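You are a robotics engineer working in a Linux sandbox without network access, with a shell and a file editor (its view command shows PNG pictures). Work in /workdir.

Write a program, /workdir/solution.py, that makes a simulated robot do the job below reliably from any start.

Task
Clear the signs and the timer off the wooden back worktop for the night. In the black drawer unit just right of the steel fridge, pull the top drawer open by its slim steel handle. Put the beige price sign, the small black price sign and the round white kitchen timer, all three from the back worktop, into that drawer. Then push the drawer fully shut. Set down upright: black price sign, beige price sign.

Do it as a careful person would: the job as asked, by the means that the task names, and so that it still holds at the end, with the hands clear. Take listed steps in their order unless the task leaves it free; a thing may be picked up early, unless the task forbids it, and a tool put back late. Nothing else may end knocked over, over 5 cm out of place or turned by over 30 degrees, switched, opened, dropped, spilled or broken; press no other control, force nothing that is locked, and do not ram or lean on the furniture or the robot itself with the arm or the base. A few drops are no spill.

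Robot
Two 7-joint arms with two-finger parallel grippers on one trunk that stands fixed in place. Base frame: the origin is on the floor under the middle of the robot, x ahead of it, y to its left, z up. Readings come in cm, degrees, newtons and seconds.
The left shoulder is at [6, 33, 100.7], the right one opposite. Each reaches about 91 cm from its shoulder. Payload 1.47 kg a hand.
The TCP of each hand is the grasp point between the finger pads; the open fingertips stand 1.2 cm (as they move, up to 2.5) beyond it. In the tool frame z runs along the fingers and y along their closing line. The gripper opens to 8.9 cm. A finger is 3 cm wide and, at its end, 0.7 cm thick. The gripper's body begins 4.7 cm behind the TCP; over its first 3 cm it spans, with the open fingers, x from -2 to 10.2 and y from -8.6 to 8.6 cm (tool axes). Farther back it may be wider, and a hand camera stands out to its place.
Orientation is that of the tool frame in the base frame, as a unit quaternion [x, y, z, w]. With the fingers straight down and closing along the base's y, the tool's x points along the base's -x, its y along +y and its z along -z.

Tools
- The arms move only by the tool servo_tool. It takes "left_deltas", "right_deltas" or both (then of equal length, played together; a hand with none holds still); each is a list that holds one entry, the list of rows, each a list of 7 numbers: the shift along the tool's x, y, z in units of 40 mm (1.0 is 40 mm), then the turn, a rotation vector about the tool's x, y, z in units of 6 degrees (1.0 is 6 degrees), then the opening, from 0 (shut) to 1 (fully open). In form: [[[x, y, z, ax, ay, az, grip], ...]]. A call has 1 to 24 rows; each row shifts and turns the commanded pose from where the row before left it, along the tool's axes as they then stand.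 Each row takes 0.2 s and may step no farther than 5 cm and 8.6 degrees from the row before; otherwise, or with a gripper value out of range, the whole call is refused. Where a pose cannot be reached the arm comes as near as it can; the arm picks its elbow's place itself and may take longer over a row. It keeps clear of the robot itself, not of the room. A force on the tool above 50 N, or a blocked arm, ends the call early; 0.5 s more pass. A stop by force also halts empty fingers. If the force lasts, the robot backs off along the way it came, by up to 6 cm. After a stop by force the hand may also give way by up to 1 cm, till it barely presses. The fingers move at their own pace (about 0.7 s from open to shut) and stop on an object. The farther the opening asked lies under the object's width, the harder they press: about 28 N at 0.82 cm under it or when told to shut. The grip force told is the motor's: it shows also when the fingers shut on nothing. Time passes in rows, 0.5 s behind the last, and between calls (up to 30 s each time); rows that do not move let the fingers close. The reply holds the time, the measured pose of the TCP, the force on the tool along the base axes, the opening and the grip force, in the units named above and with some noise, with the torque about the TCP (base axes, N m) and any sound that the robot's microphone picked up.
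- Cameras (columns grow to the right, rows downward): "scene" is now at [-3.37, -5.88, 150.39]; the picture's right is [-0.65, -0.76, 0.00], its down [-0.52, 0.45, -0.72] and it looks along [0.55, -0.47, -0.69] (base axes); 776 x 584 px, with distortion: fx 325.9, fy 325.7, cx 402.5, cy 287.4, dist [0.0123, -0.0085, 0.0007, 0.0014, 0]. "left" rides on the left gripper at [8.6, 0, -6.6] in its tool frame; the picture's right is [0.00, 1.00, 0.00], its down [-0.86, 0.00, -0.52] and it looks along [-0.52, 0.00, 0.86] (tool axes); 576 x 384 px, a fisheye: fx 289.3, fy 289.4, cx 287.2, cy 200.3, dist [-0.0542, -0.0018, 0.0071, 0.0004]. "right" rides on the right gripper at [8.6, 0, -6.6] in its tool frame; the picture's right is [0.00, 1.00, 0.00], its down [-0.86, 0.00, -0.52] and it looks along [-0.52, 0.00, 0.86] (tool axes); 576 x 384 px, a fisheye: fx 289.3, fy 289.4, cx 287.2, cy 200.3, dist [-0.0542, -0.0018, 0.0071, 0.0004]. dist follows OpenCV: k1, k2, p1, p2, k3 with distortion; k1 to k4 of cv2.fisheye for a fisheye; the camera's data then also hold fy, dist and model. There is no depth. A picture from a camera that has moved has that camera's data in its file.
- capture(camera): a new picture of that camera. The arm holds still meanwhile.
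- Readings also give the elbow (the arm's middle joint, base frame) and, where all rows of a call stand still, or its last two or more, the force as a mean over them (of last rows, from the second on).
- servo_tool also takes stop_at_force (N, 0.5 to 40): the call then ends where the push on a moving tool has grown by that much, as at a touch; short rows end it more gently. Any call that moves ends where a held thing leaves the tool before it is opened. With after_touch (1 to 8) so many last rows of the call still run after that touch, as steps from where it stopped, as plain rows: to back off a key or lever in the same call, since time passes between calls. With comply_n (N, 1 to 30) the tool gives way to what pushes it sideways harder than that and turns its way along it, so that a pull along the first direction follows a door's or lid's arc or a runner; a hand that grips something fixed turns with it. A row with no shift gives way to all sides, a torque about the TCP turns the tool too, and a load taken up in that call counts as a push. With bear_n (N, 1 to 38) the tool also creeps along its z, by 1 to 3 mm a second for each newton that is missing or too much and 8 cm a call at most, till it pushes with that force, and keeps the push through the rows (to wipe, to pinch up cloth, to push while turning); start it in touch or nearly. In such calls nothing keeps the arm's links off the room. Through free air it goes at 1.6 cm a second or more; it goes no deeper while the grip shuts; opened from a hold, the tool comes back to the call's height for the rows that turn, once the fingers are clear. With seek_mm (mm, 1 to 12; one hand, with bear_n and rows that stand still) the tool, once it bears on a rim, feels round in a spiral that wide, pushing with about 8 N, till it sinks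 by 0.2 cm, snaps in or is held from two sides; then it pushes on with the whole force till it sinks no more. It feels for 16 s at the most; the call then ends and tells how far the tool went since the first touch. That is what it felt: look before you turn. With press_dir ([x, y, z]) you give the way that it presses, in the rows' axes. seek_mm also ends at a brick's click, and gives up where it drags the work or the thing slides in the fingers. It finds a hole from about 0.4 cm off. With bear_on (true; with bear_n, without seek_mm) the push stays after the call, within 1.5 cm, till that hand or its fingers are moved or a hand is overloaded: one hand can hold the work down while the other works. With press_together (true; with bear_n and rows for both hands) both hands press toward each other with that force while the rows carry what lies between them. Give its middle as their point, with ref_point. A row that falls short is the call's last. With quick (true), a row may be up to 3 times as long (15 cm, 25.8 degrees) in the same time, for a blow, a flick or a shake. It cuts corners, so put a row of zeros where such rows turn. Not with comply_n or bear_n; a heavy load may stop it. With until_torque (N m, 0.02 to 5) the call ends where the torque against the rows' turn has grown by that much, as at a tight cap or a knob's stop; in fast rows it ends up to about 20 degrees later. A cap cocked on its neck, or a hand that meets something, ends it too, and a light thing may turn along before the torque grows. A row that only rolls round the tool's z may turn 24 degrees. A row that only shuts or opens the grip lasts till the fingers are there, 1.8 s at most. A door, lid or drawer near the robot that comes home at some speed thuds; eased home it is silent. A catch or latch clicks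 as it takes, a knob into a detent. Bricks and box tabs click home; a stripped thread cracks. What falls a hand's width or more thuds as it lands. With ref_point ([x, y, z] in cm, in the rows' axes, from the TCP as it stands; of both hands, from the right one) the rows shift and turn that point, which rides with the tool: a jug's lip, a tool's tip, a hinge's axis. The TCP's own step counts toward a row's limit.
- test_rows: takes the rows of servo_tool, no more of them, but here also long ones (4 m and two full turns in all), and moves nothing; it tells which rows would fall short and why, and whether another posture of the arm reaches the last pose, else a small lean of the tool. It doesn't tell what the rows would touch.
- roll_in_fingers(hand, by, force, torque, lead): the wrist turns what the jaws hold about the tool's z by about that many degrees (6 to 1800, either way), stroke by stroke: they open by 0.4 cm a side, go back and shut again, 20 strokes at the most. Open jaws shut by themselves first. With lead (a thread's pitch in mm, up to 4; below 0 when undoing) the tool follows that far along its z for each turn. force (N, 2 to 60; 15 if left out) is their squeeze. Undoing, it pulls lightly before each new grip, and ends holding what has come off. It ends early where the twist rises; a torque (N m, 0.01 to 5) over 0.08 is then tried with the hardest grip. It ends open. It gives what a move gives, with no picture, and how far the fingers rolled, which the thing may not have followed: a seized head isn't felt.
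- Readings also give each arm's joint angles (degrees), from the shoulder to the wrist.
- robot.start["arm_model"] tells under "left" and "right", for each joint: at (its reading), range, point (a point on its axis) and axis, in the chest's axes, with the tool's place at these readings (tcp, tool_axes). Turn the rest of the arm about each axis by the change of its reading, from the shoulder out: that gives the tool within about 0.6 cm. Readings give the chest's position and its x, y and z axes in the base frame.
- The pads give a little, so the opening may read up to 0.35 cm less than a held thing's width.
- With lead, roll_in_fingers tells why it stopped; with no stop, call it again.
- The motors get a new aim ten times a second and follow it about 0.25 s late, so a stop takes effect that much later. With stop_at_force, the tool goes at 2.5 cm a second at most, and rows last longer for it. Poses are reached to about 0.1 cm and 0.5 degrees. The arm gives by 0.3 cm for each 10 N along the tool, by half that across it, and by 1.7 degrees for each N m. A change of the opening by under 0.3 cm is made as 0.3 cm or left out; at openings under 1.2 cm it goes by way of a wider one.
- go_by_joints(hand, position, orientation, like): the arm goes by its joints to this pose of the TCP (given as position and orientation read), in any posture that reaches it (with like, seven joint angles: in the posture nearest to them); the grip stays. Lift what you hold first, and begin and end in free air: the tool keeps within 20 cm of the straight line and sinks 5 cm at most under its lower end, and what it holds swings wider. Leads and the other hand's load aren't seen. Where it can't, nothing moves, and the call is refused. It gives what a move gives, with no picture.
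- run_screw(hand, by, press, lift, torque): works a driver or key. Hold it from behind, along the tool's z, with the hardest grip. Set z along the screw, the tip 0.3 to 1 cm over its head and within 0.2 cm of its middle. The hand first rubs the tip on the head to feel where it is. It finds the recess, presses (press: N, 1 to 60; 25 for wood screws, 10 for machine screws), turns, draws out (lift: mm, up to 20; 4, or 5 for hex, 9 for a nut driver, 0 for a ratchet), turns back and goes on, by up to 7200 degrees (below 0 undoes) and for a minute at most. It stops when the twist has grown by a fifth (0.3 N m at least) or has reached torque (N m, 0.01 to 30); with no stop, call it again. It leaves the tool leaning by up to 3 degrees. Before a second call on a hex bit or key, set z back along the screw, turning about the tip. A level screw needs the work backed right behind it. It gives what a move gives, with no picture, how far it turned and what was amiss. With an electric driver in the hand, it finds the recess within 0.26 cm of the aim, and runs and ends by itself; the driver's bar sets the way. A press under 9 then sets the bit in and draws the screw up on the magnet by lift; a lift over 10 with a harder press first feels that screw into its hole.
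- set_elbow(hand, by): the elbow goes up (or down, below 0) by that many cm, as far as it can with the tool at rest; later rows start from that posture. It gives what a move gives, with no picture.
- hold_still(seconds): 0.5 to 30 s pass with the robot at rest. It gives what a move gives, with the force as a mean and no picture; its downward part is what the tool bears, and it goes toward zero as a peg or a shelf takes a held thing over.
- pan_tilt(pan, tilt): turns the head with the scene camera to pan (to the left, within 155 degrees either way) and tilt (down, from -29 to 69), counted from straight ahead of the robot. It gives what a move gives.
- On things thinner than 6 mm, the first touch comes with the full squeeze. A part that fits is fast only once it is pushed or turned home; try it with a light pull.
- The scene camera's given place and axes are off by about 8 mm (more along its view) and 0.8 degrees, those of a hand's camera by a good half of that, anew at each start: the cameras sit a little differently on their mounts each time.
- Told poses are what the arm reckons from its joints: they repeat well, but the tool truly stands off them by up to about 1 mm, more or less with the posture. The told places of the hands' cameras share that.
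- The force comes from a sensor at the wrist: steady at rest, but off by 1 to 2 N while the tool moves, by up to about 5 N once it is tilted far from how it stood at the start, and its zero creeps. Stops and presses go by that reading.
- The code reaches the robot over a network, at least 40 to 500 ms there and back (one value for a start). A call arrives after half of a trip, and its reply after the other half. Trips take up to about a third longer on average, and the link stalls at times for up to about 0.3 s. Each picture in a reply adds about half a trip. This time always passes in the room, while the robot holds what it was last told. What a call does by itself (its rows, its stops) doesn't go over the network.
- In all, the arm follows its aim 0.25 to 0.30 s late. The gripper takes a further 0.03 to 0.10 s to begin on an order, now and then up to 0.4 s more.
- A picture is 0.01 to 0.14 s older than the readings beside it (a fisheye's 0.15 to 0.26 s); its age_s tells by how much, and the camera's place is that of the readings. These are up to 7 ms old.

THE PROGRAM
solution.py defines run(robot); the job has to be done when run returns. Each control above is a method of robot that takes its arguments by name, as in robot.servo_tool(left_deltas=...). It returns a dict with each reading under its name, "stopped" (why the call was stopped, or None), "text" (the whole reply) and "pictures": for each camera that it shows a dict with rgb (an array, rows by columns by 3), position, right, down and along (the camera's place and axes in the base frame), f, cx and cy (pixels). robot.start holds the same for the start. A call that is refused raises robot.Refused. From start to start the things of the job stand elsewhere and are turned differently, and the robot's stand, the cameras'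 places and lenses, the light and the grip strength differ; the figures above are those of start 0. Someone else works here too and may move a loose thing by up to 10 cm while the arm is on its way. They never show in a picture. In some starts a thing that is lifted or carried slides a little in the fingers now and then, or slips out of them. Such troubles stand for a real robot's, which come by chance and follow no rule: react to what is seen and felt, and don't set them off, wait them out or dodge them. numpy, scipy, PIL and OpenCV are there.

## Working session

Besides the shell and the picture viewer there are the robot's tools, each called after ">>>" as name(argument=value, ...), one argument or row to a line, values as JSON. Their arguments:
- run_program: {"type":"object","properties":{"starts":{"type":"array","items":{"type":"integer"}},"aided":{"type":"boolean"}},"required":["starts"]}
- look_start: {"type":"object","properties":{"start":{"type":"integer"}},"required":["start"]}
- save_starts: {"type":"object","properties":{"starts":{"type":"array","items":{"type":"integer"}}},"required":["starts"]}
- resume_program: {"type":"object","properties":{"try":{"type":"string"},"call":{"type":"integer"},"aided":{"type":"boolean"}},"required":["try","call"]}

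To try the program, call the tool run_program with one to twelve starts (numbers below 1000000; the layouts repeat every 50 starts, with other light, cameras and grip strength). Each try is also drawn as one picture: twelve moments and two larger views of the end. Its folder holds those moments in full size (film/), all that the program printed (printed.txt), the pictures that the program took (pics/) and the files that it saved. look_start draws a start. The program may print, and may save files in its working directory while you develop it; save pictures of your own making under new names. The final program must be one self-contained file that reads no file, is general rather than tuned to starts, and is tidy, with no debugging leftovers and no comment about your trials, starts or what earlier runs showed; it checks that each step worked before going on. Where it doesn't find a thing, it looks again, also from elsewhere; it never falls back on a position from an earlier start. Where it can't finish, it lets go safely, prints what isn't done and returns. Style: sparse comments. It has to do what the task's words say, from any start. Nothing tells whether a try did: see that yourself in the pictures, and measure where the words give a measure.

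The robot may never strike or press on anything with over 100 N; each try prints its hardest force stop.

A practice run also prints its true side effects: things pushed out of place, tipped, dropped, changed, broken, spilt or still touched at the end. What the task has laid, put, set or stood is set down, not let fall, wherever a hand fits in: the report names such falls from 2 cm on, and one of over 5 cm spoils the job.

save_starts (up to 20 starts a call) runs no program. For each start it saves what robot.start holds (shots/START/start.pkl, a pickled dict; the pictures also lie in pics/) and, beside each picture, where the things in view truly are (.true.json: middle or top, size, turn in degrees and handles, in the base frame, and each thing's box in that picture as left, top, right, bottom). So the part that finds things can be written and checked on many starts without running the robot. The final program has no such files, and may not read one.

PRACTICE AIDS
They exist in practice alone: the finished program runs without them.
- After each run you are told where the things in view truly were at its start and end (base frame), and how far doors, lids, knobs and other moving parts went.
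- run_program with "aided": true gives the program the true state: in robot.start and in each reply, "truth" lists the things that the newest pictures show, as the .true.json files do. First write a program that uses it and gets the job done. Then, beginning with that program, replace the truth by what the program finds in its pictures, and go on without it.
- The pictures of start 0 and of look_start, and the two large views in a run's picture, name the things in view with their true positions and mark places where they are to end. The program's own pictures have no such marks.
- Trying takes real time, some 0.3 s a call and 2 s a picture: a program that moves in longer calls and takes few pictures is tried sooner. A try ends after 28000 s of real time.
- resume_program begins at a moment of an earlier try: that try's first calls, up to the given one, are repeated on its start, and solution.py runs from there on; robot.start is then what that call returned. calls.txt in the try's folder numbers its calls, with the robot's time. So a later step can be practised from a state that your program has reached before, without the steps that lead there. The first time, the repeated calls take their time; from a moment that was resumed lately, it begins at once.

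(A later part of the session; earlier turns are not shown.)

>>> run_program(
  starts=[0,1,2,5,13,17,23,26],
  aided=true,
)

```text
start 0: the program ran to its end; ended at 243 s after 114 calls; force stops 0; side effects: none; picture: runs/012_start0/film.png
truly, at the start (base frame, cm): top right back counter drawer middle [69.0, -42.1, 78.8], slid to 3.0 (shut 0.0, open 47.5); kitchen timer middle [36.6, -52.9, 92.7], turned -51.0 degrees; price sign middle [61.5, -35.6, 93.9], turned -143.0 degrees; beige price sign middle [67.7, -46.7, 95.0], turned 109.0 degrees; dial middle [36.6, -52.9, 95.8], turned to 0.0 degrees (shut 0.0, open 355.0); oven time dial middle [24.6, -58.9, 147.5], turned to 0.0 degrees (shut 0.0, open 180.0); oven door middle [17.0, -67.9, 122.9], turned to 0.0 degrees (shut 0.0, open 88.0)
truly, at the end (base frame, cm): top right back counter drawer middle [71.1, -44.2, 78.8], slid to 0.0 (shut 0.0, open 47.5); kitchen timer middle [61.5, -38.1, 78.5], turned -75.0 degrees; price sign middle [58.3, -48.6, 79.6], turned -120.0 degrees; beige price sign middle [75.0, -29.6, 80.8], turned 120.0 degrees; oven stop key middle [25.4, -59.7, 153.0], slid to -0.0 (shut 0.0, open 0.2); oven time dial middle [24.6, -58.9, 147.5], turned to 0.0 degrees (shut 0.0, open 180.0)
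truly, parts that move: top right back counter drawer slides from 0 (shut) to 475 (open) mm: 30 at the start, -0 to 279.8 on the way, 0 at the end; dial turns from 0 (shut) to 355 (open) degrees: 0 at the start, 0 to 0 on the way, 0 at the end; oven time dial turns from 0 (shut) to 180 (open) degrees: 0 at the start, 0 to 0 on the way, 0 at the end; oven door turns from 0 (shut) to 88 (open) degrees: 0 at the start, 0 to 0 on the way, 0 at the end; right espresso machine steam knob turns from 0 (shut) to 90 (open) degrees: 0 at the start, 0 to 0 on the way, 0 at the end; second right back counter drawer slides from 0 (shut) to 475 (open) mm: 0 at the start, 0 to 0 on the way, 0 at the end; third right back counter drawer slides from 0 (shut) to 475 (open) mm: 0 at the start, 0 to 0 on the way, 0 at the end; coffee grinder speed dial turns from 0 (shut) to 120 (open) degrees: 0 at the start, 0 to 0 on the way, 0 at the end
and [-1.7  1.   7.6] yaw 109.0 tilt 0 [91.0, 99.1] 
pinch 0.29 [0.4 0.1 0. ]
   pinch beige sign t 74.6 [23.9 -4.2 95. ] in hand [-0.4  1.   2.1] yaw 109.0 tilt 0 [91.0, 99.1] 
   lift beige sign t 77.5 [ 23.9  -4.3 102.4] in hand [-0.3  1.1  2. ] yaw 109.0 tilt 1 [98.3, 106.5] 
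   above beige sign t 86.1 [-10.8  13.2 102.3] in hand [-0.4  1.   2.1] yaw 120.0 tilt 1 [98.3, 106.4] 
lowered [ 0. -0.  3.] [ 0.2 -0.2  0.2] [-0.  -0.1 -0.7] None
down [-0.1  0.  -0.1] [ 0.5 -0.5  3.3]
   put beige sign t 106.8 [-11.   13.1  80.8] in hand [-3.1  3.8 14.3] yaw 120.0 tilt 0 [76.7, 84.8] 
   look black sign t 109.3 [11.7 -0.7 93.9] in hand [-1.3  0.2 17. ] yaw -143.0 tilt 0 [91.0, 96.7] 
plan black sign right 0.4 4.6 pitch 78.0 [0. 0.] 1.4 [-10.5 -12.5  76.8 -75. ]
   pre black sign t 115.4 [11.7 -0.7 93.9] in hand [ 0.  -0.6 12.3] yaw -143.0 tilt 0 [91.0, 96.7] 
   near black sign t 117.6 [11.7 -0.7 93.9] in hand [-0.  -0.5  7.4] yaw -143.0 tilt 0 [91.0, 96.7] 
pinch 0.29 [ 0.3 -0.3  0.5]
   pinch black sign t 122.6 [11.6 -0.7 93.9] in hand [-0.  -0.4  1.9] yaw -143.0 tilt 4 [91.0, 96.9] 
   lift black sign t 124.9 [11.6 -0.6 95.7] in hand [-0.  -0.4  1.8] yaw -143.0 tilt 4 [92.7, 98.7] 
   above black sign t 131.1 [ -9.5 -12.2  95.7] in hand [-0.1 -0.4  1.8] yaw -120.0 tilt 4 [92.8, 98.7] 
lowered [-0.1  0.   3. ] [0.1 0.1 0.2] [ 0.1 -0.3 -0.1] None
down [-0.   0.  -0.1] [ 0.  -0.3  3.3]
   put black sign t 149.8 [ -9.4 -12.2  79.6] in hand [ 0.  -3.3 14.5] yaw -120.0 tilt 0 [76.7, 82.5] 
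   look timer t 152.5 [  6.3 -30.5  92.7] in hand [-3.  -0.1 16.8] yaw -51.0 tilt 0 [91.0, 94.4] 
plan timer right 2.2 8.9 pitch 60.0 [0. 0.] 2.7 [-14.5  -2.5  76.8 -30. ]
   pre timer t 162.9 [  6.3 -30.5  92.7] in hand [ 3.5 -0.  12.3] yaw -51.0 tilt 0 [91.0, 94.4] 
   near timer t 165.0 [  6.3 -30.5  92.7] in hand [ 3.7 -0.   7.4] yaw -51.0 tilt 0 [91.0, 94.4] 
pinch 6.21 [ 0.3 -0.1  0.3]
   pinch timer t 170.5 [  6.3 -30.5  92.7] in hand [ 0.8 -0.   2.6] yaw -51.0 tilt 0 [91.0, 94.4] 
   lift timer t 172.9 [  6.4 -30.5  94.5] in hand [ 0.8 -0.   2.5] yaw -51.0 tilt 0 [92.7, 96.2] 
   above timer t 181.8 [-14.7  -2.5  94.6] in hand [ 0.8 -0.   2.5] yaw -75.0 tilt 0 [92.9, 96.4] 
lowered [-0.   0.   3.1] [-0.4 -0.1  0.4] [ 0.4 -0.2 -2. ] None
down [-0.  0. -0.] [-0.8 -1.4  5.5]
   put timer t 201.4 [-14.5  -2.4  78.5] in hand [ 7.4 -0.1 13.6] yaw -75.0 tilt 0 [76.7, 80.2] 
stroke [14.5  3.9  0. ] 1.15
home [-12.9  -6.6   4.1] 1.15
drawer felt -0.03 true 0.0
time 242.2 real 350

start 1: the program ran to its end; ended at 316 s after 157 calls; force stops 0; side effects: none; picture: runs/012_start1/film.png
truly, at the start (base frame, cm): top right back counter drawer middle [68.5, 4.0, 78.8], slid to 3.0 (shut 0.0, open 47.5); kitchen timer middle [64.1, -29.8, 92.7], turned 97.0 degrees; price sign middle [71.6, 14.7, 93.9], turned 103.0 degrees; beige price sign middle [53.2, -25.2, 95.0], turned 63.0 degrees; oven door middle [50.1, -51.0, 122.9], turned to 0.0 degrees (shut 0.0, open 88.0); mug middle [62.0, 21.1, 95.7], turned -70.0 degrees; dial middle [64.1, -29.8, 95.8], turned to 0.0 degrees (shut 0.0, open 355.0); milk jug middle [60.0, 33.1, 96.0], turned -90.0 degrees
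truly, at the end (base frame, cm): top right back counter drawer middle [71.5, 4.0, 78.8], slid to -0.0 (shut 0.0, open 47.5); kitchen timer middle [60.6, 8.9, 78.5], turned 60.0 degrees; price sign middle [67.4, 11.0, 79.6], turned 105.0 degrees; beige price sign middle [62.8, -5.1, 80.8], turned 60.0 degrees
truly, parts that move: top right back counter drawer slides from 0 (shut) to 475 (open) mm: 30 at the start, -0 to 285.7 on the way, -0 at the end; oven door turns from 0 (shut) to 88 (open) degrees: 0 at the start, 0 to 0 on the way, 0 at the end; dial turns from 0 (shut) to 355 (open) degrees: 0 at the start, 0 to 0 on the way, 0 at the end; right espresso machine steam knob turns from 0 (shut) to 90 (open) degrees: 0 at the start, 0 to 0 on the way, 0 at the end; second right back counter drawer slides from 0 (shut) to 475 (open) mm: 0 at the start, 0 to 0 on the way, 0 at the end; third right back counter drawer slides from 0 (shut) to 475 (open) mm: 0 at the start, 0 to 0 on the way, 0 at the end; right espresso machine brew knob turns from 0 (shut) to 60 (open) degrees: 0 at the start, 0 to 0 on the way, 0 at the end; oven power switch turns from -9 (shut) to 9 (open) degrees: 9 at the start, 9 to 9 on the way, 9 at the end
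.0, 99.1] 
pinch 0.29 [0.2 0.2 0.7]
   pinch beige sign t 103.5 [  6.1 -29.2  95. ] in hand [-1.8 -1.1  3.5] yaw 63.0 tilt 0 [91.0, 99.1] 
   lift beige sign t 105.3 [  6.1 -29.2  96.9] in hand [-1.8 -1.   3.4] yaw 63.0 tilt 0 [92.8, 100.9] 
   above beige sign t 113.0 [-12.8  -9.1  97. ] in hand [-1.8 -1.   3.4] yaw 60.0 tilt 0 [92.9, 101.0] 
lowered [-0.  -0.   3.1] [-0.2  0.2  0.1] [0.2 0.  0.2] None
down [-0.   0.  -0.1] [-0.9 -0.9  4.1]
   put beige sign t 130.4 [-12.8  -9.   80.8] in hand [ 0.9 -3.7 15.7] yaw 60.0 tilt 0 [76.7, 84.8] 
   look black sign t 132.4 [24.6 10.7 93.9] in hand [-4.5 -0.7 19.9] yaw 103.0 tilt 0 [91.0, 96.7] 
plan black sign left 0.9 4.6 pitch 78.0 [0. 0.] 4.1 [ -7.1   7.5  76.8 105. ]
   pre black sign t 149.7 [24.6 10.7 93.9] in hand [-2.9  0.5 12.3] yaw 103.0 tilt 0 [91.0, 96.7] 
   near black sign t 151.2 [24.6 10.7 93.9] in hand [-2.9  0.6  7.4] yaw 103.0 tilt 0 [91.0, 96.7] 
pinch 0.29 [ 0.  -0.3  0.6]
   pinch black sign t 155.3 [24.7 10.7 94. ] in hand [-2.9  0.4  1.7] yaw 103.0 tilt 4 [91.0, 96.9] 
   lift black sign t 158.3 [ 23.   10.4 105.8] in hand [-2.9  0.4  1.8] yaw 103.0 tilt 4 [102.9, 108.8] 
   above black sign t 164.6 [ -8.    7.1 105.6] in hand [-2.9  0.4  1.8] yaw 105.0 tilt 4 [102.7, 108.6] 
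lowered [-0.  -0.1  2.9] [-0.1  0.  -0.1] [0.1 0.  0.4] None
down [ 0.  -0.1 -0.1] [-0.1 -0.2  3.9]
   put black sign t 186.9 [-8.1  7.  79.6] in hand [-2.7  3.2 14.2] yaw 105.0 tilt 0 [76.7, 82.5] 
   look timer t 189.6 [ 17.1 -33.8  92.7] in hand [-2.9  0.  16.9] yaw 97.0 tilt 0 [91.0, 94.4] 
plan timer right 2.3 8.9 pitch 60.0 [0. 0.] 4.4 [-15.1   5.   76.8  60. ]
   pre timer t 206.1 [ 17.1 -33.8  92.7] in hand [ 3.6 -0.  12.5] yaw 97.0 tilt 0 [91.0, 94.4] 
   near timer t 207.6 [ 17.1 -33.8  92.7] in hand [ 3.5 -0.   7.3] yaw 97.0 tilt 0 [91.0, 94.4] 
pinch 6.19 [0.6 0.5 0.6]
   pinch timer t 212.2 [ 17.1 -33.8  92.7] in hand [0.8 0.  2.6] yaw 97.0 tilt 0 [91.0, 94.5] 
   lift timer t 213.9 [ 17.1 -33.8  94.5] in hand [ 0.8 -0.   2.6] yaw 97.0 tilt 0 [92.8, 96.3] 
   above timer t 221.8 [-15.1   5.1  94.5] in hand [ 0.8 -0.   2.5] yaw 60.0 tilt 1 [92.8, 96.3] 
lowered [ 0.  -0.1  3.1] [0.3 0.2 0.1] [-0.1  0.3 -1.5] None
down [ 0.1 -0.1 -0. ] [-0.3 -0.7  4.3]
   put timer t 239.6 [-14.9   5.   78.5] in hand [ 7.3 -0.  13.7] yaw 60.0 tilt 0 [76.7, 80.2] 
stroke [-4.1 -0.6  1.9] 1.12
drawer felt 5.03 true 4.98
stroke [15.4  5.6 -3.9] 1.12
home [-13.9  -6.6   4.7] 1.12
drawer felt 0.04 true -0.0
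time 315.4 real 425

start 2: the program ran to its end; ended at 316 s after 151 calls; force stops 0; side effects: none; picture: runs/012_start2/film.png
truly, at the start (base frame, cm): top right back counter drawer middle [83.5, 9.0, 78.8], slid to 3.0 (shut 0.0, open 47.5); kitchen timer middle [77.9, -24.2, 92.7], turned 117.0 degrees; price sign middle [79.5, -0.4, 93.9], turned -110.0 degrees; beige price sign middle [90.0, -12.1, 95.0], turned -103.0 degrees; oven door middle [65.1, -46.0, 122.9], turned to 0.0 degrees (shut 0.0, open 88.0)
truly, at the end (base frame, cm): top right back counter drawer middle [86.5, 9.0, 78.8], slid to -0.0 (shut 0.0, open 47.5); kitchen timer middle [85.5, 6.5, 78.5], turned 151.0 degrees; price sign middle [76.6, 21.6, 79.6], turned -75.0 degrees; beige price sign middle [79.4, -2.5, 80.8], turned -46.0 degrees
truly, parts that move: top right back counter drawer slides from 0 (shut) to 475 (open) mm: 30 at the start, -0 to 287.5 on the way, -0 at the end; oven door turns from 0 (shut) to 88 (open) degrees: 0 at the start, 0 to 0 on the way, 0 at the end; oven time dial turns from 0 (shut) to 180 (open) degrees: 0 at the start, 0 to 0 on the way, 0 at the end; right espresso machine steam knob turns from 0 (shut) to 90 (open) degrees: 0 at the start, 0 to 0 on the way, 0 at the end; dial turns from 0 (shut) to 355 (open) degrees: 0 at the start, 0 to 0 on the way, 0 at the end; oven power switch turns from -9 (shut) to 9 (open) degrees: 9 at the start, 9 to 9 on the way, 9 at the end; second right back counter drawer slides from 0 (shut) to 475 (open) mm: 0 at the start, 0 to 0 on the way, 0 at the end; third right back counter drawer slides from 0 (shut) to 475 (open) mm: 0 at the start, 0 to 0 on the way, 0 at the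 end
6 [ 24.1 -19.8  95.3] in hand [-2.   1.   3.1] yaw -114.0 tilt 57 [91.0, 99.7] 
   lift beige sign t 111.8 [ 23.9 -19.8 103.9] in hand [-1.9  1.   3.1] yaw -114.0 tilt 56 [99.5, 108.3] 
   above beige sign t 119.8 [-11.7 -11.4 102.4] in hand [-1.9  1.   3.1] yaw -46.0 tilt 5 [97.8, 107.0] 
lowered [0.1 0.1 3.1] [ 0.1 -0.1  0.3] [ 0.  -0.2 -0.3] None
down [0.1 0.1 0.4] [ 0.  -0.2  4. ]
   put beige sign t 139.9 [-11.3 -11.5  80.8] in hand [-7.6  3.7 14.9] yaw -46.0 tilt 0 [76.7, 84.8] 
   look black sign t 142.8 [17.5 -9.4 93.9] in hand [-1.9  1.  16.7] yaw -110.0 tilt 0 [91.0, 96.7] 
plan black sign right 4.4 6.8 pitch 53.0 [-15.  12.] 1.6 [-15.2  12.5  76.8 -75. ]
   pre black sign t 151.8 [17.5 -9.4 93.9] in hand [ 4.7  0.9 10.6] yaw -110.0 tilt 0 [91.0, 96.7] 
   near black sign t 153.4 [17.5 -9.4 93.9] in hand [4.7 1.  5.5] yaw -110.0 tilt 0 [91.0, 96.7] 
guided [ 0.2 -0.2  0.1] None
pinch 0.28 [-0.1 -0.2  0.5]
   MOVED price sign [79.5, -0.4, 93.9] -110.0 -> [78.6, -0.2, 94.1] -125.0 16
   pinch black sign t 160.3 [16.6 -9.2 94.1] in hand [ 1.4 -0.3  1.2] yaw -125.0 tilt 16 [91.0, 97.3] 
   lift black sign t 162.2 [16.6 -9.2 95.9] in hand [ 1.3 -0.3  1.2] yaw -125.0 tilt 16 [92.8, 99.0] 
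   above black sign t 168.0 [-14.3  12.5  95.9] in hand [ 1.2 -0.3  1.2] yaw -75.0 tilt 4 [92.9, 98.9] 
lowered [-0.1  0.   2.9] [0.1 0.1 0. ] [-0.3 -0.4 -0.3] None
down [ 0.   0.  -0.1] [-0.2 -0.1  4.1]
   put black sign t 185.3 [-14.1  12.6  79.6] in hand [ 8.8 -3.1 11.2] yaw -75.0 tilt 0 [76.7, 82.5] 
   look timer t 196.8 [ 15.9 -33.2  92.7] in hand [-3.1  0.  16.7] yaw 117.0 tilt 0 [91.0, 94.4] 
plan timer right 3.0 8.9 pitch 50.0 [0. 0.] 5.6 [ -5.2  -2.5  76.8 150. ]
   pre timer t 212.7 [ 15.9 -33.2  92.7] in hand [ 4.3  0.  11.2] yaw 117.0 tilt 0 [91.0, 94.4] 
   near timer t 214.3 [ 15.9 -33.2  92.7] in hand [ 4.2 -0.   6.3] yaw 117.0 tilt 0 [91.0, 94.4] 
pinch 6.19 [-0.2  0.   0.1]
   pinch timer t 219.0 [ 15.9 -33.2  92.7] in hand [ 0.7 -0.   2. ] yaw 117.0 tilt 0 [91.0, 94.4] 
   lift timer t 220.8 [ 15.9 -33.3  94.6] in hand [ 0.6 -0.   2. ] yaw 118.0 tilt 0 [92.9, 96.3] 
   above timer t 228.7 [-5.4 -2.6 94.6] in hand [ 0.7 -0.1  2. ] yaw 151.0 tilt 0 [92.9, 96.4] 
lowered [0. 0. 3.] [0.  0.  0.2] [ 0.  -0.2 -1.7] None
down [ 0.   0.1 -0.1] [-0.3 -0.1  4.4]
   put timer t 246.9 [-5.2 -2.5 78.5] in hand [ 8.8 -0.  11.9] yaw 151.0 tilt 0 [76.7, 80.2] 
stroke [11.7  7.7 -8.9] 1.15
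home [-15.3  -2.8   0. ] 1.15
drawer felt 0.06 true -0.0
time 316.3 real 423

start 5: the program ran to its end; ended at 296 s after 169 calls; force stops 0; side effects: tea time sign tipped; picture: runs/012_start5/film.png
truly, at the start (base frame, cm): top right back counter drawer middle [78.6, 19.0, 78.8], slid to 3.0 (shut 0.0, open 47.5); kitchen timer middle [78.1, 12.1, 92.7], turned 174.0 degrees; price sign middle [64.8, 5.3, 93.9], turned -106.0 degrees; beige price sign middle [73.4, -4.3, 95.0], turned 77.0 degrees; oven door middle [60.1, -36.0, 122.9], turned to 0.0 degrees (shut 0.0, open 88.0)
truly, at the end (base frame, cm): top right back counter drawer middle [81.6, 19.0, 78.8], slid to 0.0 (shut 0.0, open 47.5); kitchen timer middle [80.5, 24.0, 78.5], turned 166.0 degrees; price sign middle [71.6, 30.6, 79.6], turned -135.0 degrees; beige price sign middle [70.3, 6.6, 77.7], turned 109.0 degrees; oven stop key middle [60.2, -24.3, 153.0], slid to -0.0 (shut 0.0, open 0.2); oven time dial middle [59.1, -24.3, 147.5], turned to 0.0 degrees (shut 0.0, open 180.0); oven start key middle [60.2, -47.7, 153.0], slid to -0.0 (shut 0.0, open 0.2)
truly, parts that move: top right back counter drawer slides from 0 (shut) to 475 (open) mm: 30 at the start, -0 to 285.6 on the way, 0 at the end; oven door turns from 0 (shut) to 88 (open) degrees: 0 at the start, 0 to 0 on the way, 0 at the end; dial turns from 0 (shut) to 355 (open) degrees: 0 at the start, 0 to 0 on the way, 0 at the end; right espresso machine steam knob turns from 0 (shut) to 90 (open) degrees: 0 at the start, 0 to 0 on the way, 0 at the end; oven power switch turns from -9 (shut) to 9 (open) degrees: 9 at the start, 9 to 9 on the way, 9 at the end; second right back counter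 drawer slides from 0 (shut) to 475 (open) mm: 0 at the start, 0 to 0 on the way, 0 at the end; third right back counter drawer slides from 0 (shut) to 475 (open) mm: 0 at the start, 0 to 0 on the way, 0 at the end; oven start key slides from 0 (shut) to 2 (open) mm: -0 at the start, -0 to -0 on the way, -0 at the end
80.9] 
plan beige sign right 0.8 4.6 pitch 73.0 [0. 0.] 1.9 [-11.1  10.   76.8 105. ]
   pre beige sign t 125.1 [-15.2 -12.4  77.7] in hand [-0.   1.6 16. ] yaw 109.0 tilt 106 [74.6, 80.9] 
   near beige sign t 126.6 [-15.2 -12.4  77.7] in hand [-0.2  1.6 11. ] yaw 109.0 tilt 106 [74.6, 80.9] 
pinch 0.0 [-0.1 -0.3  0.1]
   pinch beige sign t 130.9 [-15.2 -12.4  77.7] in hand [-1.3  1.7  5.5] yaw 109.0 tilt 106 [74.6, 80.9] 
   look black sign t 138.9 [  7.8 -13.7  93.9] in hand [-2.   1.  16.7] yaw -106.0 tilt 0 [91.0, 96.7] 
plan black sign left 2.5 4.6 pitch 65.0 [ 0. 12.] 0.9 [ -15.1   12.5   76.8 -135. ]
   pre black sign t 157.1 [  7.8 -13.7  93.9] in hand [-3.1  0.8 11.6] yaw -106.0 tilt 0 [91.0, 96.7] 
   near black sign t 158.8 [  7.8 -13.7  93.9] in hand [-3.   0.7  6.5] yaw -106.0 tilt 0 [91.0, 96.7] 
guided [ 0.2 -0.1  0.2] None
pinch 0.32 [0.1 0.1 0.2]
   MOVED price sign [64.8, 5.3, 93.9] -106.0 -> [64.2, 5.5, 94.1] -106.0 16
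   pinch black sign t 165.9 [  7.2 -13.5  94.1] in hand [-0.8 -0.5  1.6] yaw -106.0 tilt 16 [91.0, 97.3] 
   lift black sign t 167.7 [  7.1 -13.5  95.9] in hand [-0.8 -0.5  1.6] yaw -106.0 tilt 16 [92.7, 99.0] 
   above black sign t 175.6 [-14.2  11.9  95.9] in hand [-0.8 -0.4  1.7] yaw -135.0 tilt 4 [93.0, 98.9] 
lowered [ 0. -0.  3.] [-0.4 -0.1 -0.3] [ 0.3  0.1 -0.3] None
down [ 0.1 -0.  -0. ] [-0.9  0.3  5.6]
   put black sign t 193.2 [-14.   11.6  79.6] in hand [-6.3 -3.4 13. ] yaw -135.0 tilt 0 [76.7, 82.5] 
   look timer t 197.9 [21.1 -6.9 92.7] in hand [-2.9 -0.  16.8] yaw 174.0 tilt 0 [91.0, 94.4] 
plan timer left 1.8 8.9 pitch 70.0 [0. 0.] 1.8 [ -5.1   5.   76.8 165. ]
   pre timer t 206.8 [21.1 -6.9 92.7] in hand [ 2.3  0.  12.5] yaw 174.0 tilt 0 [91.0, 94.4] 
   near timer t 208.3 [21.1 -6.9 92.7] in hand [2.3 0.1 7.4] yaw 174.0 tilt 0 [91.0, 94.4] 
pinch 6.19 [-0.3  0.3  0.5]
   pinch timer t 212.9 [21.1 -6.9 92.7] in hand [ 0.4 -0.   2.2] yaw 175.0 tilt 0 [91.0, 94.5] 
   lift timer t 214.7 [21.1 -6.9 94.5] in hand [ 0.4 -0.   2.2] yaw 175.0 tilt 0 [92.8, 96.2] 
   above timer t 220.2 [-5.1  4.8 94.5] in hand [ 0.4 -0.   2.2] yaw 166.0 tilt 1 [92.7, 96.3] 
lowered [-0.1  0.1  3. ] [-0.3  0.4  0.6] [ 0.2  0.1 -2. ] None
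down [-0.1  0.1 -0.1] [-0.2 -0.2  2.9]
   put timer t 237.2 [-5.1  5.  78.5] in hand [ 4.7 -0.  14.3] yaw 166.0 tilt 0 [76.7, 80.2] 
stroke [-3.7 -3.   0.4] 1.12
drawer felt 5.01 true 4.99
stroke [10.1  9.1 -0.8] 1.12
home [-14.1  -4.8   1.7] 1.12
drawer felt -0.06 true 0.0
time 295.7 real 433

start 13: the program ran to its end; ended at 164 s after 68 calls; force stops 0; side effects: tea time sign tipped; picture: runs/012_start13/film.png
truly, at the start (base frame, cm): top right back counter drawer middle [83.5, 19.0, 78.8], slid to 3.0 (shut 0.0, open 47.5); kitchen timer middle [65.4, -1.9, 92.7], turned -108.0 degrees; price sign middle [67.8, 13.4, 93.9], turned 172.0 degrees; beige price sign middle [85.9, 1.3, 95.0], turned -128.0 degrees; dial middle [65.4, -1.9, 95.8], turned to 0.0 degrees (shut 0.0, open 355.0); oven door middle [65.1, -36.0, 122.9], turned to 0.0 degrees (shut 0.0, open 88.0)
truly, at the end (base frame, cm): top right back counter drawer middle [58.0, 19.0, 78.8], slid to 28.59 (shut 0.0, open 47.5); kitchen timer middle [65.4, -1.9, 92.7], turned -108.0 degrees; top right back counter drawer inside top [64.5, 19.0, 76.8], turned -90.0 degrees; price sign middle [67.8, 13.4, 93.9], turned 172.0 degrees; beige price sign middle [56.9, 28.0, 77.7], turned 167.0 degrees; dial middle [65.4, -1.9, 95.8], turned to 0.0 degrees (shut 0.0, open 355.0); mug middle [77.0, 37.9, 95.7], turned -70.0 degrees; oven stop key middle [65.2, -24.3, 153.0], slid to -0.0 (shut 0.0, open 0.2); oven time dial middle [64.1, -24.3, 147.5], turned to 0.0 degrees (shut 0.0, open 180.0); milk jug middle [75.0, 50.0, 96.0], turned -90.0 degrees; oven start key middle [65.2, -47.7, 153.0], slid to -0.0 (shut 0.0, open 0.2)
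truly, parts that move: top right back counter drawer slides from 0 (shut) to 475 (open) mm: 30 at the start, 30 to 285.9 on the way, 285.9 at the end; dial turns from 0 (shut) to 355 (open) degrees: 0 at the start, 0 to 0 on the way, 0 at the end; oven door turns from 0 (shut) to 88 (open) degrees: 0 at the start, 0 to 0 on the way, 0 at the end; oven time dial turns from 0 (shut) to 180 (open) degrees: 0 at the start, 0 to 0 on the way, 0 at the end; right espresso machine steam knob turns from 0 (shut) to 90 (open) degrees: 0 at the start, 0 to 0 on the way, 0 at the end; oven power switch turns from -9 (shut) to 9 (open) degrees: 9 at the start, 9 to 9 on the way, 9 at the end; second right back counter drawer slides from 0 (shut) to 475 (open) mm: 0 at the start, 0 to 0 on the way, 0 at the end; third right back counter drawer slides from 0 (shut) to 475 (open) mm: 0 at the start, 0 to 0 on the way, 0 at the end
stroke [4.6 3.2 0.1] 1.16
drawer felt 28.57 true 28.59
   look beige sign t 80.7 [ 23.9 -17.7  95. ] in hand [-1.1  1.9 16.2] yaw -128.0 tilt 0 [91.0, 99.1] 
plan beige sign left 8.6 8.9 pitch 45.0 [ 0. 56.] 2.6 [ -11.1   15.    76.8 -165. ]
   pre beige sign t 112.3 [ 23.9 -17.7  95. ] in hand [-1.1 -4.9 10.7] yaw -128.0 tilt 0 [91.0, 99.1] 
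   near beige sign t 114.9 [ 23.9 -17.7  95. ] in hand [-1.3 -4.9  5.8] yaw -128.0 tilt 0 [91.0, 99.1] 
guided [-0.3 -0.3  0. ] None
pinch 0.28 [ 0.  -0.2  0.2]
   MOVED beige price sign [85.9, 1.3, 95.0] -128.0 -> [82.6, 3.9, 95.0] -128.0 56
   pinch beige sign t 128.4 [ 20.6 -15.1  95. ] in hand [-0.8  1.   3.5] yaw -128.0 tilt 56 [91.0, 99.0] 
   lift beige sign t 131.6 [ 20.9 -15.3 103.8] in hand [-0.8  1.   4.2] yaw -128.0 tilt 56 [99.7, 107.9] 
LOST carrying stopped in row 19 (left hand): the held thing left the tool; the commanded pose is now the measured one .0, 0.0001, 0.0], [-0.0001, 1.0, 0.0], [0.0, 0.0, 1.0]]
head pan, tilt: [15.3, 40.5]
heard: thud
stopped in row 19 (left hand): the held thing left the tool; the commanded pose is now the measured one
   lost beige sign t 142.0 [-5.1  9.  77.7] in hand [-2.8 10.6 26.9] yaw 167.0 tilt 106 [74.6, 80.9] 
   lost beige sign t 142.0 [-5.1  9.  77.7] in hand [-2.8 10.6 26.9] yaw 167.0 tilt 106 [74.6, 80.9] 
   look beige sign t 148.7 [-5.1  9.  77.7] in hand [-4.7  0.1 16.5] yaw 167.0 tilt 106 [74.6, 80.9] 
FAILURE no way to take the beige sign
time 148.7 real 236

start 17: the program ran to its end; ended at 345 s after 157 calls; force stops 0; side effects: none; picture: runs/012_start17/film.png
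truly, at the start (base frame, cm): top right back counter drawer middle [73.9, 23.0, 78.8], slid to 3.0 (shut 0.0, open 47.5); kitchen timer middle [66.9, 6.4, 92.7], turned -149.0 degrees; price sign middle [57.3, 12.6, 93.9], turned 174.0 degrees; beige price sign middle [90.7, 9.5, 95.0], turned -77.0 degrees; milk jug middle [53.8, 31.1, 96.0], turned -45.0 degrees; mug middle [63.6, 24.1, 95.7], turned -25.0 degrees; dial middle [66.9, 6.4, 95.8], turned to 0.0 degrees (shut 0.0, open 355.0)
truly, at the end (base frame, cm): top right back counter drawer middle [76.0, 25.1, 78.8], slid to 0.0 (shut 0.0, open 47.5); price sign middle [64.8, 30.7, 79.6], turned 165.0 degrees; beige price sign middle [73.6, 12.0, 80.8], turned -59.0 degrees
truly, parts that move: top right back counter drawer slides from 0 (shut) to 475 (open) mm: 30 at the start, -0 to 284.5 on the way, 0 at the end; dial turns from 0 (shut) to 355 (open) degrees: 0 at the start, 0 to 0 on the way, 0 at the end; right espresso machine steam knob turns from 0 (shut) to 90 (open) degrees: 0 at the start, 0 to 0 on the way, 0 at the end; oven door turns from 0 (shut) to 88 (open) degrees: 0 at the start, 0 to 0 on the way, 0 at the end; oven power switch turns from -9 (shut) to 9 (open) degrees: 9 at the start, 9 to 9 on the way, 9 at the end; second right back counter drawer slides from 0 (shut) to 475 (open) mm: 0 at the start, 0 to 0 on the way, 0 at the end; third right back counter drawer slides from 0 (shut) to 475 (open) mm: 0 at the start, 0 to 0 on the way, 0 at the end
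 -77.0 -> [87.0, 8.9, 95.2] -80.0 57
   pinch beige sign t 108.3 [ 20.8 -19.2  95.2] in hand [ 3.8 -1.3  4.9] yaw -80.0 tilt 57 [91.0, 99.4] 
   lift beige sign t 110.4 [ 20.7 -19.2  98.3] in hand [ 3.8 -1.2  4.9] yaw -80.0 tilt 56 [94.0, 102.6] 
   above beige sign t 118.9 [-15.1  -8.   96.5] in hand [ 3.8 -1.1  4.9] yaw -59.0 tilt 4 [92.1, 101.0] 
lowered [0.1 0.1 2.9] [-0.1  0.7  0.2] [ 0.2 -0.6 -0.9] None
down [ 0.  -0.   0.5] [-0.6  1.6  5.8]
   put beige sign t 134.0 [-15.   -7.6  80.8] in hand [ 0.9 -3.8 17.2] yaw -59.0 tilt 0 [76.7, 84.8] 
   look black sign t 139.6 [ 2.4  4.4 93.9] in hand [-2.6  0.4 15.2] yaw 174.0 tilt 0 [91.0, 96.7] 
plan black sign right 0.3 4.6 pitch 78.0 [0. 0.] 0.5 [ -6.9  12.5  76.8 120. ]
   pre black sign t 157.2 [ 2.4  4.4 93.9] in hand [-0.1 -0.6 12.3] yaw 174.0 tilt 0 [91.0, 96.7] 
   near black sign t 159.3 [ 2.4  4.4 93.9] in hand [-0.  -0.5  7.3] yaw 174.0 tilt 0 [91.0, 96.7] 
pinch 0.29 [-0.3 -0.   0.1]
   pinch black sign t 164.2 [ 2.4  4.5 94. ] in hand [ 0.  -0.4  1.8] yaw 174.0 tilt 4 [91.0, 96.9] 
   lift black sign t 166.4 [ 2.4  4.5 95.7] in hand [ 0.  -0.4  1.8] yaw 174.0 tilt 4 [92.7, 98.7] 
   above black sign t 170.9 [-7.9 12.  95.7] in hand [ 0.  -0.4  1.8] yaw 165.0 tilt 4 [92.8, 98.7] 
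lowered [ 0.1 -0.   3. ] [-0.2  0.2  0. ] [-0.1 -0.  -0.3] None
down [ 0.1 -0.  -0. ] [-0.5 -0.6  4.7]
   put black sign t 190.4 [-7.9 11.9 79.6] in hand [ 0.  -3.3 14.2] yaw 165.0 tilt 0 [76.7, 82.5] 
   look timer t 195.4 [ 4.8 -6.8 92.7] in hand [-3.2  0.  16.5] yaw -149.0 tilt 0 [91.0, 94.4] 
plan timer left 1.5 8.9 pitch 80.0 [0. 0.] 1.9 [-12.9   5.   76.8  90. ]
   pre timer t 211.8 [ 4.8 -6.8 92.7] in hand [-1.1  0.  12.7] yaw -149.0 tilt 0 [91.0, 94.4] 
   near timer t 213.9 [ 4.8 -6.8 92.7] in hand [-1.2 -0.1  7.6] yaw -149.0 tilt 0 [91.0, 94.4] 
pinch 6.14 [-0.3 -0.  -0.2]
   pinch timer t 219.3 [ 4.8 -6.8 92.7] in hand [-0.2  0.   2.4] yaw -149.0 tilt 0 [91.0, 94.5] 
   lift timer t 221.7 [ 4.8 -6.8 94.5] in hand [-0.2 -0.   2.3] yaw -149.0 tilt 1 [92.7, 96.2] 
   above timer t 227.8 [-12.9   4.9  94.4] in hand [-0.2 -0.1  2.3] yaw 135.0 tilt 1 [92.6, 96.2] 
lowered [-0. -0.  3.] [-0.1  0.1 -0.3] [-0.1 -0.4 -1.9] None
down [ 0. -0.  0.] [-0.5 -1.3  4.1]
   put timer t 246.5 [-12.8   5.   78.5] in hand [-2.5 -0.1 14.9] yaw 136.0 tilt 0 [76.7, 80.2] 
stroke [-3.8 -3.8 -2.4] 1.12
drawer felt 5.14 true 5.07
stroke [ 4.1 -2.3  0.2] 1.12
home [-13.   -2.5   2.7] 1.12
drawer felt -0.01 true 0.0
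time 344.0 real 449

start 23: the program ran to its end; ended at 316 s after 176 calls; force stops 3, the hardest at 71 N; side effects: none; picture: runs/012_start23/film.png
truly, at the start (base frame, cm): top right back counter drawer middle [63.5, -1.0, 78.8], slid to 3.0 (shut 0.0, open 47.5); kitchen timer middle [67.7, -35.1, 92.7], turned -162.0 degrees; price sign middle [44.2, 3.0, 93.9], turned 59.0 degrees; beige price sign middle [52.4, -35.5, 95.0], turned -165.0 degrees; oven door middle [45.1, -56.0, 122.9], turned to 0.0 degrees (shut 0.0, open 88.0); milk jug middle [55.0, 19.4, 96.0], turned -90.0 degrees
truly, at the end (base frame, cm): top right back counter drawer middle [61.6, -1.0, 78.8], slid to 4.96 (shut 0.0, open 47.5); kitchen timer middle [58.6, 11.4, 78.5], turned -30.0 degrees; price sign middle [55.4, 2.1, 79.6], turned 61.0 degrees; beige price sign middle [50.5, -11.2, 80.8], turned -105.0 degrees; mug middle [57.0, 7.4, 95.7], turned -70.0 degrees; dial middle [58.6, 11.4, 81.5], turned to 0.2 degrees (shut 0.0, open 355.0); milk jug middle [55.0, 19.4, 96.0], turned -90.0 degrees; second right back counter drawer middle [66.5, -1.0, 64.2], slid to 0.0 (shut 0.0, open 47.5)
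truly, parts that move: top right back counter drawer slides from 0 (shut) to 475 (open) mm: 30 at the start, 30 to 291.6 on the way, 49.6 at the end; oven door turns from 0 (shut) to 88 (open) degrees: 0 at the start, 0 to 0 on the way, 0 at the end; right espresso machine steam knob turns from 0 (shut) to 90 (open) degrees: 0 at the start, 0 to 0 on the way, 0 at the end; dial turns from 0 (shut) to 355 (open) degrees: 0 at the start, 0 to 0.2 on the way, 0.2 at the end; second right back counter drawer slides from 0 (shut) to 475 (open) mm: 0 at the start, 0 to 0 on the way, 0 at the end; third right back counter drawer slides from 0 (shut) to 475 (open) mm: 0 at the start, 0 to 0 on the way, 0 at the end; oven power switch turns from -9 (shut) to 9 (open) degrees: 9 at the start, 9 to 9 on the way, 9 at the end; right espresso machine brew knob turns from 0 (shut) to 60 (open) degrees: 0 at the start, 0 to 0 on the way, 0 at the end
[  9.3 -30.3  94.8] in hand [-4.   1.2  4.8] yaw -169.0 tilt 66 [91.0, 98.6] 
   lift beige sign t 86.2 [  9.3 -30.1  98.9] in hand [-4.   1.1  4.9] yaw -168.0 tilt 64 [94.9, 102.9] 
   above beige sign t 91.7 [-12.9 -10.4  96.7] in hand [-4.   1.1  4.9] yaw -104.0 tilt 4 [92.2, 101.2] 
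lowered [ 0.  -0.1  3. ] [-0.1  0.   0.3] [-0.1  0.1 -0.5] None
down [ 0.1 -0.   0.5] [-0.5  0.1  3.6]
   put beige sign t 108.8 [-12.8 -10.2  80.8] in hand [-0.9  3.7 17.4] yaw -105.0 tilt 0 [76.7, 84.8] 
   look black sign t 112.2 [ 2.2  4.  93.9] in hand [-2.7 -0.6 15.3] yaw 59.0 tilt 0 [91.0, 96.7] 
plan black sign left 0.3 4.6 pitch 78.0 [0. 0.] 1.7 [-6.7  2.5 76.8 60. ]
   pre black sign t 125.2 [ 2.2  4.  93.9] in hand [ 0.   0.4 12.4] yaw 59.0 tilt 0 [91.0, 96.7] 
   near black sign t 126.7 [ 2.2  4.  93.9] in hand [-0.   0.6  7.3] yaw 59.0 tilt 0 [91.0, 96.7] 
pinch 0.29 [-0.5 -0.2  1.1]
   pinch black sign t 130.8 [ 2.3  3.9 93.9] in hand [0.  0.5 1.9] yaw 59.0 tilt 4 [91.0, 96.9] 
   lift black sign t 132.3 [ 2.3  3.9 95.6] in hand [0.  0.4 2. ] yaw 60.0 tilt 4 [92.7, 98.6] 
   above black sign t 136.3 [-7.6  3.1 95.6] in hand [-0.   0.4  1.9] yaw 60.0 tilt 4 [92.6, 98.6] 
lowered [-0. -0.  3.] [-0.2  0.2  0.1] [ 0.1 -0.2 -0.3] None
down [ 0.  -0.1  0. ] [-0.2  0.4  4.6]
   put black sign t 153.8 [-7.8  3.1 79.6] in hand [-0.   3.4 14.4] yaw 61.0 tilt 0 [76.7, 82.5] 
   look timer t 156.4 [ 25.7 -34.1  92.7] in hand [-2.9 -0.1 16.9] yaw -162.0 tilt 0 [91.0, 94.4] 
plan timer right 2.6 8.9 pitch 60.0 [0. 0.] 9.5 [ -4.7  12.5  76.8 -30. ]
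   pre timer t 173.2 [ 25.7 -34.1  92.7] in hand [ 3.5 -0.  11.8] yaw -162.0 tilt 0 [91.0, 94.4] 
   near timer t 174.9 [ 25.7 -34.1  92.7] in hand [3.6 0.  6.7] yaw -162.0 tilt 0 [91.0, 94.4] 
pinch 6.16 [-0.1  0.1  0.3]
   pinch timer t 179.5 [ 25.7 -34.1  92.7] in hand [ 0.7 -0.   2. ] yaw -162.0 tilt 0 [91.0, 94.5] 
   lift timer t 181.2 [ 25.7 -34.2  94.5] in hand [ 0.7 -0.   2. ] yaw -162.0 tilt 1 [92.7, 96.2] 
   above timer t 189.2 [-4.5 12.6 94.3] in hand [ 0.8 -0.1  2. ] yaw -30.0 tilt 0 [92.6, 96.1] 
lowered [-0. -0.  3.] [ 0.4 -0.2  0.3] [ 0.  -0.4 -2. ] None
down [ 0. -0. -0.] [0.2 1.1 4.2]
   put timer t 207.2 [-4.6 12.4 78.5] in hand [ 7.1 -0.2 13.1] yaw -30.0 tilt 0 [76.7, 80.2] 
drawer felt 26.21 true 29.16
drawer felt 29.16 true 28.93
drawer felt 28.93 true 28.72
drawer felt 28.72 true 28.59
stroke [-4.5 -6.   3.8] 1.17
drawer felt 4.97 true 4.96
FAILURE the drawer does not go where it should
time 316.1 real 440

start 26: the program ran to its end; ended at 293 s after 134 calls; force stops 0; side effects: none; picture: runs/012_start26/film.png
truly, at the start (base frame, cm): top right back counter drawer middle [73.6, 14.0, 78.8], slid to 3.0 (shut 0.0, open 47.5); kitchen timer middle [70.2, -9.7, 92.7], turned 17.0 degrees; price sign middle [76.7, 11.2, 93.9], turned 52.0 degrees; beige price sign middle [79.4, -10.5, 95.0], turned -104.0 degrees; oven door middle [55.1, -41.0, 122.9], turned to 0.0 degrees (shut 0.0, open 88.0); mug middle [67.0, 24.9, 95.7], turned -70.0 degrees; milk jug middle [65.0, 37.0, 96.0], turned -90.0 degrees; dial middle [70.2, -9.7, 95.8], turned to 0.0 degrees (shut 0.0, open 355.0)
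truly, at the end (base frame, cm): top right back counter drawer middle [76.6, 14.0, 78.8], slid to -0.0 (shut 0.0, open 47.5); kitchen timer middle [71.5, 11.7, 78.5], turned 0.0 degrees
truly, parts that move: top right back counter drawer slides from 0 (shut) to 475 (open) mm: 30 at the start, -0 to 287.6 on the way, -0 at the end; oven door turns from 0 (shut) to 88 (open) degrees: 0 at the start, 0 to 0 on the way, 0 at the end; dial turns from 0 (shut) to 355 (open) degrees: 0 at the start, 0 to 0 on the way, 0 at the end; oven time dial turns from 0 (shut) to 180 (open) degrees: 0 at the start, 0 to 0 on the way, 0 at the end; right espresso machine steam knob turns from 0 (shut) to 90 (open) degrees: 0 at the start, 0 to 0 on the way, 0 at the end; oven power switch turns from -9 (shut) to 9 (open) degrees: 9 at the start, 9 to 9 on the way, 9 at the end; second right back counter drawer slides from 0 (shut) to 475 (open) mm: 0 at the start, 0 to 0 on the way, 0 at the end; third right back counter drawer slides from 0 (shut) to 475 (open) mm: 0 at the start, 0 to 0 on the way, 0 at the end
.4, -10.5, 95.0] -104.0 -> [77.1, -9.9, 95.8] -93.0 47
   pinch beige sign t 93.4 [ 25.1 -23.9  95.8] in hand [ 3.3 -1.   3.4] yaw -93.0 tilt 47 [91.0, 100.7] 
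   lift beige sign t 95.9 [ 25.1 -24.  103.5] in hand [ 3.4 -1.1  3.4] yaw -93.0 tilt 46 [98.7, 108.4] 
   above beige sign t 105.7 [-11.2   9.9 102.8] in hand [ 3.3 -1.1  3.4] yaw -104.0 tilt 7 [98.1, 107.5] 
lowered [-0.  -0.1  3. ] [-0.3  0.2  0.2] [ 0.4  0.2 -0.7] None
down [ 0.  -0.   0.2] [0.4 0.2 3.1]
   put beige sign t 126.1 [-11.1  10.2  80.8] in hand [-2.4 -3.9 15.3] yaw -104.0 tilt 0 [76.7, 84.8] 
   look black sign t 130.3 [24.7 -2.8 93.9] in hand [-4.9 -0.2 19.7] yaw 52.0 tilt 0 [91.0, 96.7] 
plan black sign left 0.4 4.6 pitch 73.0 [0. 0.] 1.0 [-11.3 -12.5  76.8  45. ]
   pre black sign t 136.7 [24.7 -2.8 93.9] in hand [-1.8 -0.4 12.8] yaw 52.0 tilt 0 [91.0, 96.7] 
   near black sign t 138.6 [24.7 -2.8 93.9] in hand [-1.7 -0.5  7.9] yaw 52.0 tilt 0 [91.0, 96.7] 
pinch 0.27 [0.1 0.1 0. ]
   pinch black sign t 143.2 [24.9 -2.9 93.9] in hand [-0.6 -0.4  2.5] yaw 52.0 tilt 4 [91.0, 96.9] 
   lift black sign t 145.3 [24.7 -2.9 95.7] in hand [-0.5 -0.4  2.4] yaw 52.0 tilt 4 [92.7, 98.6] 
   above black sign t 153.5 [-12.  -11.8  95.6] in hand [-0.6 -0.5  2.4] yaw 45.0 tilt 4 [92.6, 98.6] 
lowered [0.  0.1 3. ] [ 0.1 -0.2  0. ] [ 0.   0.2 -0.3] None
down [ 0.1 -0.  -0. ] [0.5 0.2 4.9]
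   put black sign t 172.0 [-12.  -11.7  79.6] in hand [-3.2 -3.2 14.7] yaw 45.0 tilt 0 [76.7, 82.5] 
   look timer t 175.7 [ 18.2 -23.7  92.7] in hand [-2.9  0.4 16.9] yaw 17.0 tilt 0 [91.0, 94.4] 
plan timer right 2.0 8.9 pitch 80.0 [0. 0.] 2.3 [-9.3 -2.5 76.8 -0. ]
   pre timer t 196.0 [ 18.2 -23.7  92.7] in hand [-1.1  0.  12.7] yaw 17.0 tilt 0 [91.0, 94.4] 
   near timer t 197.9 [ 18.2 -23.7  92.7] in hand [-1.1 -0.   7.7] yaw 17.0 tilt 0 [91.0, 94.4] 
pinch 6.15 [ 0.2 -0.1  0.5]
   pinch timer t 203.1 [ 18.2 -23.7  92.7] in hand [-0.3 -0.   2.3] yaw 17.0 tilt 0 [91.0, 94.5] 
   lift timer t 205.2 [ 18.1 -23.7  94.4] in hand [-0.3  0.   2.2] yaw 17.0 tilt 0 [92.7, 96.2] 
   above timer t 213.7 [-9.3 -2.5 94.7] in hand [-0.2 -0.1  2.2] yaw 0.0 tilt 0 [92.9, 96.4] 
lowered [0.1 0.1 3. ] [-0.1  0.1  0. ] [ 0.5 -0.3 -1.7] None
down [ 0.   0.1 -0. ] [-0.8 -0.7  4.4]
   put timer t 233.5 [-9.2 -2.3 78.5] in hand [-2.4 -0.2 15. ] yaw 0.0 tilt 0 [76.7, 80.2] 
stroke [-3.   0.3 -0.1] 1.16
drawer felt 5.12 true 5.1
stroke [2.1 0.  0.1] 1.12
home [-13.9  -8.9   1.6] 1.12
drawer felt -0.02 true -0.0
time 293.0 real 408
```

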